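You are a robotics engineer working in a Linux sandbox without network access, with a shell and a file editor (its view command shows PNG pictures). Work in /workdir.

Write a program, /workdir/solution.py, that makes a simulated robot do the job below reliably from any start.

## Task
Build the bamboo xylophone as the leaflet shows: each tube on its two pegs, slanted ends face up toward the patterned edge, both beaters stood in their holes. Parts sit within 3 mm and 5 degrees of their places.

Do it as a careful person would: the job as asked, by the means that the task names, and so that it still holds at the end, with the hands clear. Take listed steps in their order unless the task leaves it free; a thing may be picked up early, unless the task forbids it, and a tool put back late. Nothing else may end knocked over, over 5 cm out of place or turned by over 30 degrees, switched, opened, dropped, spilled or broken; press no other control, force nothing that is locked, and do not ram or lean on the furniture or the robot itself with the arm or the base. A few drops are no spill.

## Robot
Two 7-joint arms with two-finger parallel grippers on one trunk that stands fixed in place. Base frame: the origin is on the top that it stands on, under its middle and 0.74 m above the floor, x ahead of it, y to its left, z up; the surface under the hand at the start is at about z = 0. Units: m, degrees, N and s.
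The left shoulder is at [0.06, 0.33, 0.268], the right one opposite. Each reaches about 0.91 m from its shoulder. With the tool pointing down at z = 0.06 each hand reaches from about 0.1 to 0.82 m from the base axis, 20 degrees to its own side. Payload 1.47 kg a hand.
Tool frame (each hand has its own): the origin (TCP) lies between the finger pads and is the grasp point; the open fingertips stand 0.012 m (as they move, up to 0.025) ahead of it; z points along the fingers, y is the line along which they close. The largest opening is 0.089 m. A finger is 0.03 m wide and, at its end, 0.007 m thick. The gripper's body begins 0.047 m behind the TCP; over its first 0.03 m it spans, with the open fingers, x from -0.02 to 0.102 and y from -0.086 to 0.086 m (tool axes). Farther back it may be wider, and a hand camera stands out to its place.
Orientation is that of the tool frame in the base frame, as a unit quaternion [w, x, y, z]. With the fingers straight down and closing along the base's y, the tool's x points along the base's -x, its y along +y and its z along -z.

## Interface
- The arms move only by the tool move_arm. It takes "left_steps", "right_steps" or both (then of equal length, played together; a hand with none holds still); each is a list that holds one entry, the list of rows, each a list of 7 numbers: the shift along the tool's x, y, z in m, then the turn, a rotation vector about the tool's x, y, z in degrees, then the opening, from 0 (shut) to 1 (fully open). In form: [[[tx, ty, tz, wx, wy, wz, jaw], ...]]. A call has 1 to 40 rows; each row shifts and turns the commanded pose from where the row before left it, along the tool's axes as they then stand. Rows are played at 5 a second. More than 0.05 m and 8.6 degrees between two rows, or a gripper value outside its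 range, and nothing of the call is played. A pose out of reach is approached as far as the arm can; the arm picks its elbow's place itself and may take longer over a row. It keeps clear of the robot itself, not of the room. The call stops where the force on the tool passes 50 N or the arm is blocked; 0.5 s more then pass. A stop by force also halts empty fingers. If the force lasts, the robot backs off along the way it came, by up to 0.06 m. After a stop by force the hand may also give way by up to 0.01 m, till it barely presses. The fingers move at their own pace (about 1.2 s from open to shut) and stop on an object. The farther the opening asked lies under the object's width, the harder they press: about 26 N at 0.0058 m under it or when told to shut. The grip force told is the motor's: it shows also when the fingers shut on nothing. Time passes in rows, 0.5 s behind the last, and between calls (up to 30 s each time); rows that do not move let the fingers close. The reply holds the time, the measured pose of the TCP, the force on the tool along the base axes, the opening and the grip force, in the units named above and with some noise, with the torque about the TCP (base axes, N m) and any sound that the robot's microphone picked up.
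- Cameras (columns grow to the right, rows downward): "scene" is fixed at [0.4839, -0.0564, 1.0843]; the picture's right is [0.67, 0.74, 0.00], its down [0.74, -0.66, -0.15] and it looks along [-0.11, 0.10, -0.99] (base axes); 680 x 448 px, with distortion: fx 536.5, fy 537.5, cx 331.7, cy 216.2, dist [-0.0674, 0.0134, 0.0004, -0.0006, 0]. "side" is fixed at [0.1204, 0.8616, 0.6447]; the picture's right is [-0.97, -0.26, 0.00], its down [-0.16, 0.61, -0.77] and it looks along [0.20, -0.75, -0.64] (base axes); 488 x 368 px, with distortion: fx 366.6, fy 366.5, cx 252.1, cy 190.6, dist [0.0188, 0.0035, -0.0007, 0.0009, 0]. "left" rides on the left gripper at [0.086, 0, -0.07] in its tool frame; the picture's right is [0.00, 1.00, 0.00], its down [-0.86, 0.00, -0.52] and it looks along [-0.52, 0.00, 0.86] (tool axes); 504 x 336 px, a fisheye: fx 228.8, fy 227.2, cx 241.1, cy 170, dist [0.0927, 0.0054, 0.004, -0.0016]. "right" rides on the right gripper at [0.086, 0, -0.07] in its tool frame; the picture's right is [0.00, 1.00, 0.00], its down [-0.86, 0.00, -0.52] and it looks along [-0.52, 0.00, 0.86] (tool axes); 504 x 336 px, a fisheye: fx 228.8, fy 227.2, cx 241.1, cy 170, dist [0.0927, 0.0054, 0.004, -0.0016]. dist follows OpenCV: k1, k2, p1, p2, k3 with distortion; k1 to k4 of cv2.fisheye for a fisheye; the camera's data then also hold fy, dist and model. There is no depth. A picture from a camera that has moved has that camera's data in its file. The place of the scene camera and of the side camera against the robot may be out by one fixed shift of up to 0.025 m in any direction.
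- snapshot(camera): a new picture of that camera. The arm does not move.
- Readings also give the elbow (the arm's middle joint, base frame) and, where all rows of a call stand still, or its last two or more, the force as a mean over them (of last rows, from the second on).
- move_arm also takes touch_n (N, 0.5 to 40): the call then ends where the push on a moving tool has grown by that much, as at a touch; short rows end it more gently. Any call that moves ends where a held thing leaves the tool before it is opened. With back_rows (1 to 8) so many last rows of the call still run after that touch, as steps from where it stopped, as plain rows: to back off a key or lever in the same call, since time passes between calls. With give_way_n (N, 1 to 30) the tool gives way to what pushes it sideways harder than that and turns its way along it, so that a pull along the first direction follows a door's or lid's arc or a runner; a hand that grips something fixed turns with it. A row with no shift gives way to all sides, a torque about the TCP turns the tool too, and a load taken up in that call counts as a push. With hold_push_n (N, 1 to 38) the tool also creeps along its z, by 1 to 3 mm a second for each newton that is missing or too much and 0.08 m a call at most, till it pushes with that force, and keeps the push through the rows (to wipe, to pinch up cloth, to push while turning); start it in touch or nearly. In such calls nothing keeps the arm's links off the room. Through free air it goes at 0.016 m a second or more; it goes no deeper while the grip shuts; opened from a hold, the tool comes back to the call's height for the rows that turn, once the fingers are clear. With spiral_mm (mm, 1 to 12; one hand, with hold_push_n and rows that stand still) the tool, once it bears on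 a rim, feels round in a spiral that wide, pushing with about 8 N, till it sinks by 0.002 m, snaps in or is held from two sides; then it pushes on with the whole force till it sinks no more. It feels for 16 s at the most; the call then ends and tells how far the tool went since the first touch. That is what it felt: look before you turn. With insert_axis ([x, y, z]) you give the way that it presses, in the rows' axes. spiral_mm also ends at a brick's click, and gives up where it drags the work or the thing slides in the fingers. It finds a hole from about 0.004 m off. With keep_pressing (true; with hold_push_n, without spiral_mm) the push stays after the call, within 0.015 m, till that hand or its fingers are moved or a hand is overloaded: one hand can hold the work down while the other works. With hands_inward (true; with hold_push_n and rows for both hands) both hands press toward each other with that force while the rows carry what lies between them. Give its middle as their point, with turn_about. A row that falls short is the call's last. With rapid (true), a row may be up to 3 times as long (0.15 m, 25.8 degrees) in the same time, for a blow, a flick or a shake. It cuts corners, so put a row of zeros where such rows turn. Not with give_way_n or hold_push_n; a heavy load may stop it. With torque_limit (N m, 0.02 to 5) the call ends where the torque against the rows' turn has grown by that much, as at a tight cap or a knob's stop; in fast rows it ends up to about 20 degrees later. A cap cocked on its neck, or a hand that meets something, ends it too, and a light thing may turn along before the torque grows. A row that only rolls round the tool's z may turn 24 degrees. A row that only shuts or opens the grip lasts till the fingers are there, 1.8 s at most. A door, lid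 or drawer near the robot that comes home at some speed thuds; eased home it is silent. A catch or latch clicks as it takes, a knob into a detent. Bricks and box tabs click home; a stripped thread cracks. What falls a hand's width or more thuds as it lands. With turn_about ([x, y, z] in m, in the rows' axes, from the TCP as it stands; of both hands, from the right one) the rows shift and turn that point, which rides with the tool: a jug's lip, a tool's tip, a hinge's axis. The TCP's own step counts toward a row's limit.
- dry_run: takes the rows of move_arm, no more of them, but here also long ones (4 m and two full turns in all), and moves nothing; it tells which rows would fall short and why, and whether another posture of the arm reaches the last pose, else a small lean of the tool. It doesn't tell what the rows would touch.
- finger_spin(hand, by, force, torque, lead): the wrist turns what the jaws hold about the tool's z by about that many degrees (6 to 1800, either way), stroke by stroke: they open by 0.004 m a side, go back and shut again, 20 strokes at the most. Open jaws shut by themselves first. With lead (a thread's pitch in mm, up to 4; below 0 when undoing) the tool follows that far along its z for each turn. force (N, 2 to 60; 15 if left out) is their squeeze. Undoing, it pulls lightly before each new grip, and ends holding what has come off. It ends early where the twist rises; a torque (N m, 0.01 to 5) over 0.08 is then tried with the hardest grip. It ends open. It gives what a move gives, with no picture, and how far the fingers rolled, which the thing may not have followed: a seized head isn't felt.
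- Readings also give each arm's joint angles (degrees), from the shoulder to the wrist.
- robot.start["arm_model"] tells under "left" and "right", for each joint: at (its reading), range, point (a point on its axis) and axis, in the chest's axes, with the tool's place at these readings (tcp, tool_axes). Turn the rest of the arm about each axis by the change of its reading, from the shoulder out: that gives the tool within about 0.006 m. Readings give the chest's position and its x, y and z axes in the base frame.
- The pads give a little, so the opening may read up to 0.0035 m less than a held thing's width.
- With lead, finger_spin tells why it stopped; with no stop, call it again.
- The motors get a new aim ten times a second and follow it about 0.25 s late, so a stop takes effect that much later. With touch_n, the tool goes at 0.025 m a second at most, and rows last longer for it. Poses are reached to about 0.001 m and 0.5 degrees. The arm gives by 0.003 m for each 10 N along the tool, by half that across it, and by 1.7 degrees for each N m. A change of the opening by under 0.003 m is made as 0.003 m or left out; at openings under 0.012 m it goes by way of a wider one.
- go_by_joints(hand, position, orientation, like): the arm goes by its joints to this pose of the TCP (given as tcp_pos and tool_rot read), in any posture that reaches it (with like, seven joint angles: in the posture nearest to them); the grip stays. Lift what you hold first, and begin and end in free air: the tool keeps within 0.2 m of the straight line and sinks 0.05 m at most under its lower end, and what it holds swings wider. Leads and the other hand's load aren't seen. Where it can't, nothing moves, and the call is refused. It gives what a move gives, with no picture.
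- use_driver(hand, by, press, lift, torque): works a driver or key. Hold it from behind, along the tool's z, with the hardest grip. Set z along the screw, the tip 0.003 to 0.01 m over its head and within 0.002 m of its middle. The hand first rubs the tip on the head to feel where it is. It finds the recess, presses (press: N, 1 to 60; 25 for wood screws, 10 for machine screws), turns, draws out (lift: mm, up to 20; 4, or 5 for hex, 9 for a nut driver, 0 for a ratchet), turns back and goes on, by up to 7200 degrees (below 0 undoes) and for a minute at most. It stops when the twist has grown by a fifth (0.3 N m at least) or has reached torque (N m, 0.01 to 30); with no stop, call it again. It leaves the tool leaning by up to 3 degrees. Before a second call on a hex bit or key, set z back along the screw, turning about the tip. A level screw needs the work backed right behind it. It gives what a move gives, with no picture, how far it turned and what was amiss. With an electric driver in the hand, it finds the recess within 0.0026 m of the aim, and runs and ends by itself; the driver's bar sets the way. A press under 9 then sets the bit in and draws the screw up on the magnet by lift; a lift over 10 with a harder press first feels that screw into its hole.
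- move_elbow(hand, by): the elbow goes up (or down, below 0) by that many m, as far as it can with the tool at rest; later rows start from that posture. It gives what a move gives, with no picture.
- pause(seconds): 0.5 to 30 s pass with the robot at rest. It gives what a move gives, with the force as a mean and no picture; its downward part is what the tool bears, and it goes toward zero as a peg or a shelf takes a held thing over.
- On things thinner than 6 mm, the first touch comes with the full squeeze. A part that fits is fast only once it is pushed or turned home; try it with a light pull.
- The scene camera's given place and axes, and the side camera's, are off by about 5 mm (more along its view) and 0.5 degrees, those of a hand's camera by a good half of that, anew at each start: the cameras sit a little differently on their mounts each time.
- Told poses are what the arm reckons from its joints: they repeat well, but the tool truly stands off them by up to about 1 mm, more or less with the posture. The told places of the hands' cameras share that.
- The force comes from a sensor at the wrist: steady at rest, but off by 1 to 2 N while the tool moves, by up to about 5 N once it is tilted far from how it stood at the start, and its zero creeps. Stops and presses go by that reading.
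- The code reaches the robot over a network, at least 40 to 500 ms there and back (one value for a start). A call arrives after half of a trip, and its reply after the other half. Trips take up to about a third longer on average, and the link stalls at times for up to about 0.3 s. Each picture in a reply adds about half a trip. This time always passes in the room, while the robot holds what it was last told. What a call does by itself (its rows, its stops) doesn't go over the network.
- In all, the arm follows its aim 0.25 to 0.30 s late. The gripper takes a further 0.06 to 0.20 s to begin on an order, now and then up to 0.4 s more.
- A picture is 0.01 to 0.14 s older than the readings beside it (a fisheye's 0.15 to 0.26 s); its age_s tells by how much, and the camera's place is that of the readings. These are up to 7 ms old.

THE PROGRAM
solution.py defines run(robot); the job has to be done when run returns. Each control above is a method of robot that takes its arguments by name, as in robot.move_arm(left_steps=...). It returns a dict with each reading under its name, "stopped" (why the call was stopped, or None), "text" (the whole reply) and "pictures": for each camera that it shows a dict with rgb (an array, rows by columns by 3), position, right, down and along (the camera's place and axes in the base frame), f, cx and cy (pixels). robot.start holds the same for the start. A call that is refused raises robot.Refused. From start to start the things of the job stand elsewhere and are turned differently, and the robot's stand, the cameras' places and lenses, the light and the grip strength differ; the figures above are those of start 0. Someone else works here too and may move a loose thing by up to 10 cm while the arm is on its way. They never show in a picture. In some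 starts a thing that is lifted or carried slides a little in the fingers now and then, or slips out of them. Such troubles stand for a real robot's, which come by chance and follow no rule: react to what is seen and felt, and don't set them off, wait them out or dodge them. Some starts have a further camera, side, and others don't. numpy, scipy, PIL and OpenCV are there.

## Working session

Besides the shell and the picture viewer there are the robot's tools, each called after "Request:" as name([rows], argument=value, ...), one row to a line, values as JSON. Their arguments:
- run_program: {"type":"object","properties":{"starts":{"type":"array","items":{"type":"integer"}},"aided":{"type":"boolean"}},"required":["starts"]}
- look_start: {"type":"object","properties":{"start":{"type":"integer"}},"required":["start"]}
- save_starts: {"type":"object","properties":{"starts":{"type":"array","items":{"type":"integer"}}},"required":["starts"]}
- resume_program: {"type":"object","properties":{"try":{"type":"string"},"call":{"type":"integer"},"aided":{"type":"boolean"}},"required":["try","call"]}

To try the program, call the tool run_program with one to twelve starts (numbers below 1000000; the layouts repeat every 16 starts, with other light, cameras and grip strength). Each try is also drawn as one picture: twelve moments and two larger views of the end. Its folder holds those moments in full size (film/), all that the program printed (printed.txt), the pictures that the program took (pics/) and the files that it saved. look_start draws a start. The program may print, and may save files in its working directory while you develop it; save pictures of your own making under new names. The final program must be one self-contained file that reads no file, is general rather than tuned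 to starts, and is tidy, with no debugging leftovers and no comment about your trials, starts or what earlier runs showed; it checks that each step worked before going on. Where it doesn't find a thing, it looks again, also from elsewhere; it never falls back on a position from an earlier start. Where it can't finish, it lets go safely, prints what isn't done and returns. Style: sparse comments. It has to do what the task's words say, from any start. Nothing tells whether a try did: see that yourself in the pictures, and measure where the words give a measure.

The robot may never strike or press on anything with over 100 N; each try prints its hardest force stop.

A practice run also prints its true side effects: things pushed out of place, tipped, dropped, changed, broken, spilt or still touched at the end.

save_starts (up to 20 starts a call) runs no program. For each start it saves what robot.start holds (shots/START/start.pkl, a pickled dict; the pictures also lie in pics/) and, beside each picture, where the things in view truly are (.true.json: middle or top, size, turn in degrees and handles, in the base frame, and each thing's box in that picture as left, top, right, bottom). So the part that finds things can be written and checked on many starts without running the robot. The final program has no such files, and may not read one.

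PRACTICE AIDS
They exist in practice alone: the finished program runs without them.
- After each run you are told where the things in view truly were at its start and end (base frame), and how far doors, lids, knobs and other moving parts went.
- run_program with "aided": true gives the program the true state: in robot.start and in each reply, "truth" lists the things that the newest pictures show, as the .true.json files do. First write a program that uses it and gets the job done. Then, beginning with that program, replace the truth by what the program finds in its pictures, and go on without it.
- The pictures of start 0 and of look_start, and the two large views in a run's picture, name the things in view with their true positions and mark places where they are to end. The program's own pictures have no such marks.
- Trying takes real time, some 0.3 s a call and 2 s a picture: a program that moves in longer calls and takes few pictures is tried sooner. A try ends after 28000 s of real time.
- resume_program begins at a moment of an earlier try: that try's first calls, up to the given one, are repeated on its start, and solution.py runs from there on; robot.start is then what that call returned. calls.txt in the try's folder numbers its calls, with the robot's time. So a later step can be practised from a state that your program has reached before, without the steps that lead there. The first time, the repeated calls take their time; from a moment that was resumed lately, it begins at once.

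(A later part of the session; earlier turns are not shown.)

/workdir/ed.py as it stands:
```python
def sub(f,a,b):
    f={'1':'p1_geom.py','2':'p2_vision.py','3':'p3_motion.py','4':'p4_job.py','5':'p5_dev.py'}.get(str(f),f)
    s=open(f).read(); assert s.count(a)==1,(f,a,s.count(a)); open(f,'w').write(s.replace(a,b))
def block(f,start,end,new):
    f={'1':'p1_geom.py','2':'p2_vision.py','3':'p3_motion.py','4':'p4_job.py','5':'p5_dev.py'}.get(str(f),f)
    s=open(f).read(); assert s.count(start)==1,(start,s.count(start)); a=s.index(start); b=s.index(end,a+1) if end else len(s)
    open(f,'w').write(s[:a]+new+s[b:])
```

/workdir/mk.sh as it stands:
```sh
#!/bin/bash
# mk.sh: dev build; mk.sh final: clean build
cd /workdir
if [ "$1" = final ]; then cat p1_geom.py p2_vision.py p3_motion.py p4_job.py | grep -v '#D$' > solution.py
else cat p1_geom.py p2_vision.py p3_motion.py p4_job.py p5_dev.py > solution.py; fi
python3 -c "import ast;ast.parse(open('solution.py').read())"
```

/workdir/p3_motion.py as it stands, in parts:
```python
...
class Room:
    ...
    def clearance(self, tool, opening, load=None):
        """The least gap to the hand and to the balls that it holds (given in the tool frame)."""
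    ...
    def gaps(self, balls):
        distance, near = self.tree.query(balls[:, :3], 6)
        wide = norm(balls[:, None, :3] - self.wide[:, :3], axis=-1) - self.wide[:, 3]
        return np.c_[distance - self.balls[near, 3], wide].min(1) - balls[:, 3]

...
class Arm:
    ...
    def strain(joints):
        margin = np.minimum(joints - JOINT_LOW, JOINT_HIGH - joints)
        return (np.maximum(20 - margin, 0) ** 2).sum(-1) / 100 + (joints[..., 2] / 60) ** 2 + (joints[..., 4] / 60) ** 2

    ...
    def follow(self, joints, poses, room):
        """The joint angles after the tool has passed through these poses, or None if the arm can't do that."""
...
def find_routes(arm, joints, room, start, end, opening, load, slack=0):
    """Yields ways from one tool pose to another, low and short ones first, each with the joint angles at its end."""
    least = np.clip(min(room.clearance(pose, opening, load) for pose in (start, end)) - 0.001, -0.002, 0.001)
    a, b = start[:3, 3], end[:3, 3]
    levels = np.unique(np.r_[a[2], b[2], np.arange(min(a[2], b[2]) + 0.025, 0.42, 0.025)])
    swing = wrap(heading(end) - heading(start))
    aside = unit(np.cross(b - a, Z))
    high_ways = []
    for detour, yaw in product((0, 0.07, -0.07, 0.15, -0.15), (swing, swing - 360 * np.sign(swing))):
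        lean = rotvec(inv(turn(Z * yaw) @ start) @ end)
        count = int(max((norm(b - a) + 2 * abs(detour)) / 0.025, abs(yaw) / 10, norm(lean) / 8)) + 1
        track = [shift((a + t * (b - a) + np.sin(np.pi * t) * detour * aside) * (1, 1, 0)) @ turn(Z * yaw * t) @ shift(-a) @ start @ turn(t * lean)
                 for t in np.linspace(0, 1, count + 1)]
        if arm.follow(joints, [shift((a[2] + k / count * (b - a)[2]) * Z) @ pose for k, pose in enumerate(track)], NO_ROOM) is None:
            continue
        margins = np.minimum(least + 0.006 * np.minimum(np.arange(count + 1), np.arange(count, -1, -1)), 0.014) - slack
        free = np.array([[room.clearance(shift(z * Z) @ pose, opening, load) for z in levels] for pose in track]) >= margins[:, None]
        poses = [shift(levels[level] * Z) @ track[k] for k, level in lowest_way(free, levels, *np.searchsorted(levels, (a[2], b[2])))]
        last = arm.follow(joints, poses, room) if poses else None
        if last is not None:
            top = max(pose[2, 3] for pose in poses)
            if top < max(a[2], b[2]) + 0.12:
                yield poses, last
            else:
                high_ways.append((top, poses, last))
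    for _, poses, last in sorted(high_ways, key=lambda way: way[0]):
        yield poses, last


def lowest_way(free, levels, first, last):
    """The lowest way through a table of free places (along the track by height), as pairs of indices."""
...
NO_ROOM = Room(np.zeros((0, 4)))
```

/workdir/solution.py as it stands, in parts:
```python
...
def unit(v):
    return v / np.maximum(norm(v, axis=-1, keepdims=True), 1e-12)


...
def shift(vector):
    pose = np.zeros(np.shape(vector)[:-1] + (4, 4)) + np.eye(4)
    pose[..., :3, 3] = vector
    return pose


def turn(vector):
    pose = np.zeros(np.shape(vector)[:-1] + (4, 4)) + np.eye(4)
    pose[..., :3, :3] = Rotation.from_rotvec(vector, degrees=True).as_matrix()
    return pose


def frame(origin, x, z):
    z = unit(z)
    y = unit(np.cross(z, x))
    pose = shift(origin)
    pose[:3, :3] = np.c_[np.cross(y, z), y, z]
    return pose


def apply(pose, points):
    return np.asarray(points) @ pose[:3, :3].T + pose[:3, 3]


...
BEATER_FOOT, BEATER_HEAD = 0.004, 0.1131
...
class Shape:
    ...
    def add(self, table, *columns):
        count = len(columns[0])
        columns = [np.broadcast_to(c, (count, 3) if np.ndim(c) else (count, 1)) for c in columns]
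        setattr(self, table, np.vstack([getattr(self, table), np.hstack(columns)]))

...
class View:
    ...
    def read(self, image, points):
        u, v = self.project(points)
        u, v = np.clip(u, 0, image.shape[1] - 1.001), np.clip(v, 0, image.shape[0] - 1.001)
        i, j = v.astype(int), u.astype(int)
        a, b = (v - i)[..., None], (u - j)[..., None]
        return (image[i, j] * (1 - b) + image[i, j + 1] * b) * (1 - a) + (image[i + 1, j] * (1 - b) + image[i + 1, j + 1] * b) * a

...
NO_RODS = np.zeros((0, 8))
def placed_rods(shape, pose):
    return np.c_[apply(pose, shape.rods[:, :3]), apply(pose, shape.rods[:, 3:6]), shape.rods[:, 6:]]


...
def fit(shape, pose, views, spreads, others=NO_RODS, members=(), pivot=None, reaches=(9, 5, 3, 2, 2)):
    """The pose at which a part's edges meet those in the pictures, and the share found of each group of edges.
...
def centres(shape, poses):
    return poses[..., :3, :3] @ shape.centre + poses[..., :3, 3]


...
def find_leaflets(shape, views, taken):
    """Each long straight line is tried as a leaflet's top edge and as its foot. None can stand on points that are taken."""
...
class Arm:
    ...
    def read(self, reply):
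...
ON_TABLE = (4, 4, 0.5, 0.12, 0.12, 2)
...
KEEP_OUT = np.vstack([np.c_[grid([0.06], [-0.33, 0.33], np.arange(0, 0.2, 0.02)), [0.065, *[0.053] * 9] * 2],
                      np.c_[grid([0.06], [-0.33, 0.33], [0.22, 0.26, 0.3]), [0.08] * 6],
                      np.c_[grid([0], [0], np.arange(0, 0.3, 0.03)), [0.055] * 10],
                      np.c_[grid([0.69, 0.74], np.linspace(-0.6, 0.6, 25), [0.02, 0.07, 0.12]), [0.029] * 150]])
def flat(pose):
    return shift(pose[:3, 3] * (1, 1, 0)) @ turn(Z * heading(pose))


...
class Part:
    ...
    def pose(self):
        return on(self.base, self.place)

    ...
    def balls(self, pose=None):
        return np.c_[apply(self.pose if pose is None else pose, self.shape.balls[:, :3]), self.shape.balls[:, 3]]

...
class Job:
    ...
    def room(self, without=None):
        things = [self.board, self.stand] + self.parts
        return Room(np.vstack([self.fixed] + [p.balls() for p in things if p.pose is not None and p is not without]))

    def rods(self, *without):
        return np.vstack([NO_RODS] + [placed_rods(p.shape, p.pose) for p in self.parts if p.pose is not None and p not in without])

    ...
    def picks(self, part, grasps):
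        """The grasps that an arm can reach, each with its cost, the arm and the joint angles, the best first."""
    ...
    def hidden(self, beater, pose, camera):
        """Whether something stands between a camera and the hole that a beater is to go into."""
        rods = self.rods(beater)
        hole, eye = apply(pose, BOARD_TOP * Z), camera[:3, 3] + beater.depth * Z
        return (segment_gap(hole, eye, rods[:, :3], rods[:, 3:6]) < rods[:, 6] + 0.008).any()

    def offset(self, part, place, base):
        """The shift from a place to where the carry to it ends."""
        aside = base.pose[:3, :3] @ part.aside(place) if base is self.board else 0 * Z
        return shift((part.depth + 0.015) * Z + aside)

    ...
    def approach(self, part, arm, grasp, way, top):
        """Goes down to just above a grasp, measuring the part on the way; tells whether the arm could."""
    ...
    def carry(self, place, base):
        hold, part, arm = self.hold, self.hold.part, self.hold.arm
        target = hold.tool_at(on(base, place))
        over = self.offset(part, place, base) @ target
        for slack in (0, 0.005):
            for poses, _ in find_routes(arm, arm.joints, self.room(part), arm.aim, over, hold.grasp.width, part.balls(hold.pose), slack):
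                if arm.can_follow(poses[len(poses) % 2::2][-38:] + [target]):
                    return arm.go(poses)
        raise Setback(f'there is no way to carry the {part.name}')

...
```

```bash
cd /workdir && mkdir -p bak/c13 && cp p*_*.py bak/c13/ && ./mk.sh final && wc -l solution.py && awk '{ if (length($0) > 140) print NR": "length($0) }' solution.py; python3 -m pyflakes solution.py 2>&1 | head; grep -n "#" solution.py; python3 - <<'E'
import ast,re
src=open('solution.py').read()
t=ast.parse(src)
names=set()
for n in ast.walk(t):
    if isinstance(n,(ast.FunctionDef,ast.ClassDef)): names.add(n.name)
for n in t.body:
    if isinstance(n,ast.Assign):
        for x in ast.walk(n):
            if isinstance(x,ast.Name) and isinstance(x.ctx,ast.Store): names.add(x.id)
for nm in sorted(names):
    if len(re.findall(r'\b'+nm+r'\b',src))<2: print('unused',nm)
# unused locals
for f in ast.walk(t):
    if isinstance(f,ast.FunctionDef):
        st={x.id for x in ast.walk(f) if isinstance(x,ast.Name) and isinstance(x.ctx,ast.Store)}|{a.arg for a in f.args.args}
        ld={x.id for x in ast.walk(f) if isinstance(x,ast.Name) and isinstance(x.ctx,ast.Load)}
        u=[s for s in st-ld if s not in('_','self')]
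        if u: print(f.name,u)
E
```

```text
1707 solution.py
893: 147
1387: 142
1475: 147
1485: 143
python3.13: No module named pyflakes
12:# Lengths are in m and angles in degrees; a pose is a 4 x 4 matrix.
87:# ---------------------------------------------------------------- the parts
89:# Against the table's grey: log brightness, log red / green, log green / blue, and their spreads.
284:# ---------------------------------------------------------------- seeing
667:# ---------------------------------------------------------------- moving
928:# ---------------------------------------------------------------- the job
931:# Places of the left hand's camera with the tool's yaw and pitch; those of the right hand are mirrored.
936:# The robot's own columns, and the far side of the table where other kits lie.
1185:    # ---- getting about
1273:    # ---- finding things
1417:    # ---- planning
1490:    # ---- handling
1531:        # A beater's stick does not show against the bamboo stand.
unused run
aside ['seat']
play_in_hand ['view']
aside ['seat']
play_in_hand ['pivot']
```

```bash
cd /workdir && cat p5_dev.py && cat sm.py
```

```text
import pickle, traceback, time, base64
np.set_printoptions(precision=2, suppress=True, linewidth=170)
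LOG, MOVES, JOB, STATES, TRUTH = [], [], [], {}, []
RESUME = globals().get('RESUME')
def show(pose):
    return np.r_[pose[:3, 3] * 1000, Rotation.from_matrix(pose[:3, :3]).as_euler('ZYX', degrees=True)]
def everything(j):
    return [j.board, j.stand] + j.parts
def pose_of(t):
    return None if t.base is not None and t.base.place is None else t.pose
def record(arm, picture):
    p = dict(picture); p.update(name=arm.name, pose={arm.name: (arm.pose[:3, 3], arm.pose[:3, :3])}, width={arm.name: arm.opening}, mount=arm.mount)
    j = JOB[0]
    p['parts'] = {t.name: pose_of(t) for t in everything(j)}; p['holding'] = j.hold and j.hold.pose; p['aim'] = arm.aim; p['truth'] = list(TRUTH)
    p['bases'] = {t.name: t.base and t.base.name for t in everything(j)}
    print('   [pic %d c%d t=%.0f]' % (len(LOG), arm.robot.count, arm.reply['t']), end='')
    LOG.append(p)
def state(j):
    h = j.hold
    return dict(parts={t.name: (t.place, t.base and t.base.name) for t in everything(j)}, seen={t.name: t.last_seen for t in everything(j)},
                hold=h and dict(part=h.part.name, arm=h.arm.name, grasp=dict(vars(h.grasp)), origin=(h.origin[0], h.origin[1] and h.origin[1].name), pivot=h.pivot, pose=h.pose),
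                arms=[(a.mount, a.aim, a.jaw, a.parked) for a in j.arms], surveys=j.surveys)
class Counting:
    def __init__(self, robot):
        self.robot, self.count, self.start, self.Refused = robot, RESUME['call'] if RESUME else 0, robot.start, robot.Refused
    def __getattr__(self, name):
        def call(**kw):
            if JOB and hasattr(JOB[0], 'hold'): STATES[self.count] = state(JOB[0])
            self.count += 1
            reply = getattr(self.robot, name)(**kw)
            if name == 'snapshot' and reply.get('truth'):
                j = JOB[0]; truth = reply['truth']; truth = truth['things'] if isinstance(truth, dict) else truth
                TRUTH[:] = truth
            return reply
        return call
_run, _init = run, Job.__init__
def _new(self, robot):
    JOB.append(self)
    if RESUME:
        robot.start = dict(robot.pause(seconds=0.5)); robot.start['pictures'] = {n: dict(position=[0, 0, 0], right=[1, 0, 0], along=[0, 0, 1]) for n in ('left', 'right')}
    _init(self, robot)
    if RESUME:
        names = {t.name: t for t in everything(self)}
        for n, (place, base) in sorted(RESUME['parts'].items(), key=lambda i: i[1][1] is not None): names[n].put(place, names.get(base))
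        for n, p in RESUME.get('seen', {}).items(): names[n].last_seen = p
        for a, (a.mount, aim, a.jaw, a.parked) in zip(self.arms, RESUME['arms']): a.aim = aim if gap(aim, a.pose)[0] < 0.002 else a.pose
        self.fixed, self.calibrated, self.surveys = RESUME['fixed'], True, RESUME.get('surveys', 1)
        h = RESUME.get('hold')
        if h:
            self.hold = H = Hold.__new__(Hold); H.grasp = Grasp.__new__(Grasp); vars(H.grasp).update(h['grasp'])
            H.part, H.arm, H.pivot, H.pose = names[h['part']], self.arms[h['arm'] == 'left'], h['pivot'], h['pose']
            H.origin = h['origin'][0], names.get(h['origin'][1])
        self.names = names
        if 'TEST' in globals(): TEST(self)
Job.__init__ = _new
def run(robot):
    import io, contextlib
    out = io.StringIO(); t0 = time.process_time(); robot = Counting(robot)
    with contextlib.redirect_stdout(out):
        try:
            _run(robot)
        except SystemExit:
            pass
        except Exception:
            traceback.print_exc(file=out)
    STATES[robot.count] = state(JOB[0]); STATES['fixed'] = JOB[0].fixed
    open('dev.txt', 'w').write(out.getvalue())
    pickle.dump(LOG, open('log.pkl', 'wb')); pickle.dump(MOVES, open('moves.pkl', 'wb')); pickle.dump(STATES, open('states.pkl', 'wb'))
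    lines = [l[:150] for l in out.getvalue().splitlines() if not l.startswith((' ', '=='))]
    print('\n'.join(lines[-8:])); print('cpu', round(time.process_time() - t0), 'pics', len(LOG))
# sm.py RUNPREFIX : one line per part
import sys,glob,re
for pre in sys.argv[1:]:
  for d in sorted(glob.glob(f'runs/{pre}*/dev.txt')):
    out=[d.split('/')[1]]
    for l in open(d):
        l=re.sub(r'\s*\[pic [^\]]*\]','',l.rstrip()); s=l.strip()
        if l.startswith('=='): out.append('| '+l.split()[1][:3]+(l.split()[2] if l.split()[2] in '12' else ''))
        elif s.startswith('plan'):
            n=re.findall(r'-?[\d.]+',s); out.append(s.split()[2][0]+('*' if 'False' in s else '')+(f'p{float(n[4]):.0f}' if abs(float(n[4]))>1 else ''))
        elif s.startswith('down'): out.append('%.0f'%float(re.findall(r'-?[\d.]+',s)[4]))
        elif s.startswith('dry run'): out.append('x')
        elif s.startswith('refused'): out.append('R')
        elif s and not l.startswith(' ') and not re.match(r'^(leaflet|board|stand|refit|held|groups|mount)',s) and 'Traceback' not in s: out.append('<'+s[-70:]+'>')
    print(' '.join(out))
```

```bash
cd /workdir && awk '{ if (length($0) > 130) print NR": "length($0)": "$0 }' solution.py
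```

```text
279: 139:     shape.spots = np.vstack([base.spots] + [np.c_[apply(pose, s.spots[:, :3]), s.spots[:, 3:]] * (1, 1, 1, 1, 0.3) for s, pose in members])
625: 136:         change = [abs(view.read(level, point + d) - view.read(level, point - d))[:, 0] for d in (across, np.cross(across, unit(sight)))]
649: 131:             poses += [pose for pose in frame((a + b) / 2, side * (b - a), Z) @ shift(slides * X - edge) if 0.15 < pose[0, 3] < 0.8]
861: 138:             reply = self.robot.go_by_joints(hand=self.name, position=pose[:3, 3].tolist(), orientation=[w, x, y, z], like=joints.tolist())
893: 147:         track = [shift((a + t * (b - a) + np.sin(np.pi * t) * detour * aside) * (1, 1, 0)) @ turn(Z * yaw * t) @ shift(-a) @ start @ turn(t * lean)
895: 132:         if arm.follow(joints, [shift((a[2] + k / count * (b - a)[2]) * Z) @ pose for k, pose in enumerate(track)], NO_ROOM) is None:
898: 133:         free = np.array([[room.clearance(shift(z * Z) @ pose, opening, load) for z in levels] for pose in track]) >= margins[:, None]
899: 134:         poses = [shift(levels[level] * Z) @ track[k] for k, level in lowest_way(free, levels, *np.searchsorted(levels, (a[2], b[2])))]
918: 137:             options = [(cost + 3 * abs(levels[level] - levels[old]) + levels[level], way + [(k, old)] + [(k, level)] * int(old != level))
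935: 131: PROBES = 0.0013 * np.array([(0, 0), (0, 0), (1, 0), (-1, 0), (0, 1), (0, -1), (2, 0), (-2, 0), (1, 1), (-1, -1), (1, -1), (-1, 1)])
1094: 131:     handles = [(BEATER_HEAD * Z, 0.016, 0.0063), (0.085 * Z, 0.006, 0.004), (0.055 * Z, 0.006, 0.0035), (0.025 * Z, 0.006, 0.0025)]
1177: 131:         return np.vstack([NO_RODS] + [placed_rods(p.shape, p.pose) for p in self.parts if p.pose is not None and p not in without])
1282: 133:             pose, found = fit(base.shape, flat(base.pose), views, ON_TABLE, self.rods(*pieces), [(p.shape, p.place) for p in pieces],
1387: 142:         self.fixed = np.vstack([KEEP_OUT] + [leaflet.balls(pose) for pose in find_leaflets(leaflet.shape, sum(surveyed.values(), []), taken)])
1451: 134:                     picks.append((grasp.awkward + cramped + arm.strain(joints) + 0.3 * arm.parked + 2 * failures, arm, grasp, joints))
1475: 147:                         extra = k / 20 if base is None else 3 * (part in self.beaters and self.hidden(part, base.pose @ place, target @ arm.mount))
1485: 143:                     route = joints is not None and next(find_routes(arm, joints, room, lifted, over, grasp.width, part.balls(inv(hold))), None)
1488: 135:                         tried += [(arm, like) for _, _, like, _ in picks if norm(apply(like.pose - grasp.pose, -0.15 * Z)) < 0.015] * 3
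1532: 140:         blends = part in self.beaters and norm((self.stand.balls()[:, :3] - apply(part.pose, BEATER_FOOT * Z))[:, :2], axis=1).min() < 0.025
1541: 137:             for poses, _ in find_routes(arm, arm.joints, self.room(part), arm.aim, over, hold.grasp.width, part.balls(hold.pose), slack):
1594: 138:         swing = np.degrees(np.cross(Z, centres(shape, base.pose @ seat - hold.part.pose) - 0.0024 * corner) / (BEATER_HEAD - BEATER_FOOT))
1644: 131:             if not 10 < abs(angle) < 370 or min(room.gaps(tube.balls(pose)).min() for pose in shift(way_over) @ tube.pose) < 0.002:
1655: 137:                 if clear and arm.follow(joints, [start, stroke @ start], room) is not None and self.approach(tube, arm, press, way, top):
```

```bash
cd /workdir && cat > ed1.py <<'E'
from ed import *
sub(1,"""    shape.spots = np.vstack([base.spots] + [np.c_[apply(pose, s.spots[:, :3]), s.spots[:, 3:]] * (1, 1, 1, 1, 0.3) for s, pose in members])
""","""    extra = [np.c_[apply(pose, member.spots[:, :3]), member.spots[:, 3:] * (1, 0.3)] for member, pose in members]
    shape.spots = np.vstack([base.spots] + extra)
""")
sub(2,"""        change = [abs(view.read(level, point + d) - view.read(level, point - d))[:, 0] for d in (across, np.cross(across, unit(sight)))]
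""","""        change = [abs(view.read(level, point + d) - view.read(level, point - d))[:, 0]
                  for d in (across, np.cross(across, unit(sight)))]
""")
sub(2,"""            poses += [pose for pose in frame((a + b) / 2, side * (b - a), Z) @ shift(slides * X - edge) if 0.15 < pose[0, 3] < 0.8]
""","""            trials = frame((a + b) / 2, side * (b - a), Z) @ shift(slides * X - edge)
            poses += [pose for pose in trials if 0.15 < pose[0, 3] < 0.8]
""")
sub(3,"""            reply = self.robot.go_by_joints(hand=self.name, position=pose[:3, 3].tolist(), orientation=[w, x, y, z], like=joints.tolist())
""","""            reply = self.robot.go_by_joints(hand=self.name, position=pose[:3, 3].tolist(), orientation=[w, x, y, z],
                                            like=joints.tolist())
""")
block(3,"        track = [shift((a + t","        last = arm.follow(joints, poses, room) if poses","""        shares = np.linspace(0, 1, count + 1)
        points = [a + t * (b - a) + np.sin(np.pi * t) * detour * aside for t in shares]
        path = [shift(p * (1, 1, 0)) @ turn(Z * yaw * t) @ shift(-a) @ start @ turn(t * lean) for p, t in zip(points, shares)]
        if arm.follow(joints, [shift(p[2] * Z) @ pose for p, pose in zip(points, path)], NO_ROOM) is None:
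            continue
        margins = np.minimum(least + 0.006 * np.minimum(np.arange(count + 1), np.arange(count, -1, -1)), 0.014) - slack
        space = np.array([[room.clearance(shift(z * Z) @ pose, opening, load) for z in levels] for pose in path])
        way = lowest_way(space >= margins[:, None], levels, *np.searchsorted(levels, (a[2], b[2])))
        poses = [shift(levels[level] * Z) @ path[k] for k, level in way]
""")
sub(3,"""            options = [(cost + 3 * abs(levels[level] - levels[old]) + levels[level], way + [(k, old)] + [(k, level)] * int(old != level))
""","""            options = [(cost + 3 * abs(levels[level] - levels[old]) + levels[level],
                        way + [(k, old)] + [(k, level)] * int(old != level))
""")
sub(4,"""PROBES = 0.0013 * np.array([(0, 0), (0, 0), (1, 0), (-1, 0), (0, 1), (0, -1), (2, 0), (-2, 0), (1, 1), (-1, -1), (1, -1), (-1, 1)])
""","""PROBES = 0.0013 * np.array([(0, 0), (0, 0), (1, 0), (-1, 0), (0, 1), (0, -1),
                            (2, 0), (-2, 0), (1, 1), (-1, -1), (1, -1), (-1, 1)])
""")
sub(4,"""    handles = [(BEATER_HEAD * Z, 0.016, 0.0063), (0.085 * Z, 0.006, 0.004), (0.055 * Z, 0.006, 0.0035), (0.025 * Z, 0.006, 0.0025)]
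""","""    handles = [(BEATER_HEAD * Z, 0.016, 0.0063), (0.085 * Z, 0.006, 0.004),
               (0.055 * Z, 0.006, 0.0035), (0.025 * Z, 0.006, 0.0025)]
""")
sub(4,"""        return np.vstack([NO_RODS] + [placed_rods(p.shape, p.pose) for p in self.parts if p.pose is not None and p not in without])
""","""        known = [p for p in self.parts if p.pose is not None and p not in without]
        return np.vstack([NO_RODS] + [placed_rods(p.shape, p.pose) for p in known])
""")
sub(4,"""            pose, found = fit(base.shape, flat(base.pose), views, ON_TABLE, self.rods(*pieces), [(p.shape, p.place) for p in pieces],
                              reaches=(3, 2, 2) if shows else (6, 4, 2, 2))
""","""            pose, found = fit(base.shape, flat(base.pose), views, ON_TABLE, self.rods(*pieces),
                              [(p.shape, p.place) for p in pieces], reaches=(3, 2, 2) if shows else (6, 4, 2, 2))
""")
sub(4,"""        self.fixed = np.vstack([KEEP_OUT] + [leaflet.balls(pose) for pose in find_leaflets(leaflet.shape, sum(surveyed.values(), []), taken)])
""","""        leaflets = find_leaflets(leaflet.shape, sum(surveyed.values(), []), taken)
        self.fixed = np.vstack([KEEP_OUT] + [leaflet.balls(pose) for pose in leaflets])
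""")
sub(4,"""                    picks.append((grasp.awkward + cramped + arm.strain(joints) + 0.3 * arm.parked + 2 * failures, arm, grasp, joints))
""","""                    cost = grasp.awkward + cramped + arm.strain(joints) + 0.3 * arm.parked + 2 * failures
                    picks.append((cost, arm, grasp, joints))
""")
sub(4,"""                        extra = k / 20 if base is None else 3 * (part in self.beaters and self.hidden(part, base.pose @ place, target @ arm.mount))
""","""                        hidden = base and part in self.beaters and self.hidden(part, base.pose @ place, target @ arm.mount)
                        extra = k / 20 if base is None else 3 * hidden
""")
sub(4,"""                    route = joints is not None and next(find_routes(arm, joints, room, lifted, over, grasp.width, part.balls(inv(hold))), None)
""","""                    routes = find_routes(arm, joints, room, lifted, over, grasp.width, part.balls(inv(hold)))
                    route = joints is not None and next(routes, None)
""")
sub(4,"""                        tried += [(arm, like) for _, _, like, _ in picks if norm(apply(like.pose - grasp.pose, -0.15 * Z)) < 0.015] * 3
""","""                        alike = [other for _, _, other, _ in picks if norm(apply(other.pose - grasp.pose, -0.15 * Z)) < 0.015]
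                        tried += [(arm, other) for other in alike] * 3
""")
sub(4,"""        blends = part in self.beaters and norm((self.stand.balls()[:, :3] - apply(part.pose, BEATER_FOOT * Z))[:, :2], axis=1).min() < 0.025
""","""        to_stand = self.stand.balls()[:, :2] - apply(part.pose, BEATER_FOOT * Z)[:2]
        blends = part in self.beaters and norm(to_stand, axis=1).min() < 0.025
""")
sub(4,"""        over = self.offset(part, place, base) @ target
        for slack in (0, 0.005):
            for poses, _ in find_routes(arm, arm.joints, self.room(part), arm.aim, over, hold.grasp.width, part.balls(hold.pose), slack):
""","""        over, room, load = self.offset(part, place, base) @ target, self.room(part), part.balls(hold.pose)
        for slack in (0, 0.005):
            for poses, _ in find_routes(arm, arm.joints, room, arm.aim, over, hold.grasp.width, load, slack):
""")
sub(4,"""        swing = np.degrees(np.cross(Z, centres(shape, base.pose @ seat - hold.part.pose) - 0.0024 * corner) / (BEATER_HEAD - BEATER_FOOT))
""","""        to_upright = centres(shape, base.pose @ seat - hold.part.pose)
        swing = np.degrees(np.cross(Z, to_upright - 0.0024 * corner) / (BEATER_HEAD - BEATER_FOOT))
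""")
sub(4,"""            if not 10 < abs(angle) < 370 or min(room.gaps(tube.balls(pose)).min() for pose in shift(way_over) @ tube.pose) < 0.002:
""","""            space = min(room.gaps(tube.balls(pose)).min() for pose in shift(way_over) @ tube.pose)
            if not 10 < abs(angle) < 370 or space < 0.002:
""")
sub(4,"""                if clear and arm.follow(joints, [start, stroke @ start], room) is not None and self.approach(tube, arm, press, way, top):
""","""                feasible = clear and arm.follow(joints, [start, stroke @ start], room) is not None
                if feasible and self.approach(tube, arm, press, way, top):
""")
E
cat ed.py; python3 ed1.py && ./mk.sh final && awk '{ if (length($0) > 130) print NR": "length($0)": "$0 }' solution.py; diff <(cat bak/c13/p3_motion.py) p3_motion.py
```

```text
def sub(f,a,b):
    f={'1':'p1_geom.py','2':'p2_vision.py','3':'p3_motion.py','4':'p4_job.py','5':'p5_dev.py'}.get(str(f),f)
    s=open(f).read(); assert s.count(a)==1,(f,a,s.count(a)); open(f,'w').write(s.replace(a,b))
def block(f,start,end,new):
    f={'1':'p1_geom.py','2':'p2_vision.py','3':'p3_motion.py','4':'p4_job.py','5':'p5_dev.py'}.get(str(f),f)
    s=open(f).read(); assert s.count(start)==1,(start,s.count(start)); a=s.index(start); b=s.index(end,a+1) if end else len(s)
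    open(f,'w').write(s[:a]+new+s[b:])
199c199,200
<             reply = self.robot.go_by_joints(hand=self.name, position=pose[:3, 3].tolist(), orientation=[w, x, y, z], like=joints.tolist())
---
>             reply = self.robot.go_by_joints(hand=self.name, position=pose[:3, 3].tolist(), orientation=[w, x, y, z],
>                                             like=joints.tolist())
233,235c234,237
<         track = [shift((a + t * (b - a) + np.sin(np.pi * t) * detour * aside) * (1, 1, 0)) @ turn(Z * yaw * t) @ shift(-a) @ start @ turn(t * lean)
<                  for t in np.linspace(0, 1, count + 1)]
<         if arm.follow(joints, [shift((a[2] + k / count * (b - a)[2]) * Z) @ pose for k, pose in enumerate(track)], NO_ROOM) is None:
---
>         shares = np.linspace(0, 1, count + 1)
>         points = [a + t * (b - a) + np.sin(np.pi * t) * detour * aside for t in shares]
>         path = [shift(p * (1, 1, 0)) @ turn(Z * yaw * t) @ shift(-a) @ start @ turn(t * lean) for p, t in zip(points, shares)]
>         if arm.follow(joints, [shift(p[2] * Z) @ pose for p, pose in zip(points, path)], NO_ROOM) is None:
238,239c240,242
<         free = np.array([[room.clearance(shift(z * Z) @ pose, opening, load) for z in levels] for pose in track]) >= margins[:, None]
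<         poses = [shift(levels[level] * Z) @ track[k] for k, level in lowest_way(free, levels, *np.searchsorted(levels, (a[2], b[2])))]
---
>         space = np.array([[room.clearance(shift(z * Z) @ pose, opening, load) for z in levels] for pose in path])
>         way = lowest_way(space >= margins[:, None], levels, *np.searchsorted(levels, (a[2], b[2])))
>         poses = [shift(levels[level] * Z) @ path[k] for k, level in way]
258c261,262
<             options = [(cost + 3 * abs(levels[level] - levels[old]) + levels[level], way + [(k, old)] + [(k, level)] * int(old != level))
---
>             options = [(cost + 3 * abs(levels[level] - levels[old]) + levels[level],
>                         way + [(k, old)] + [(k, level)] * int(old != level))
```

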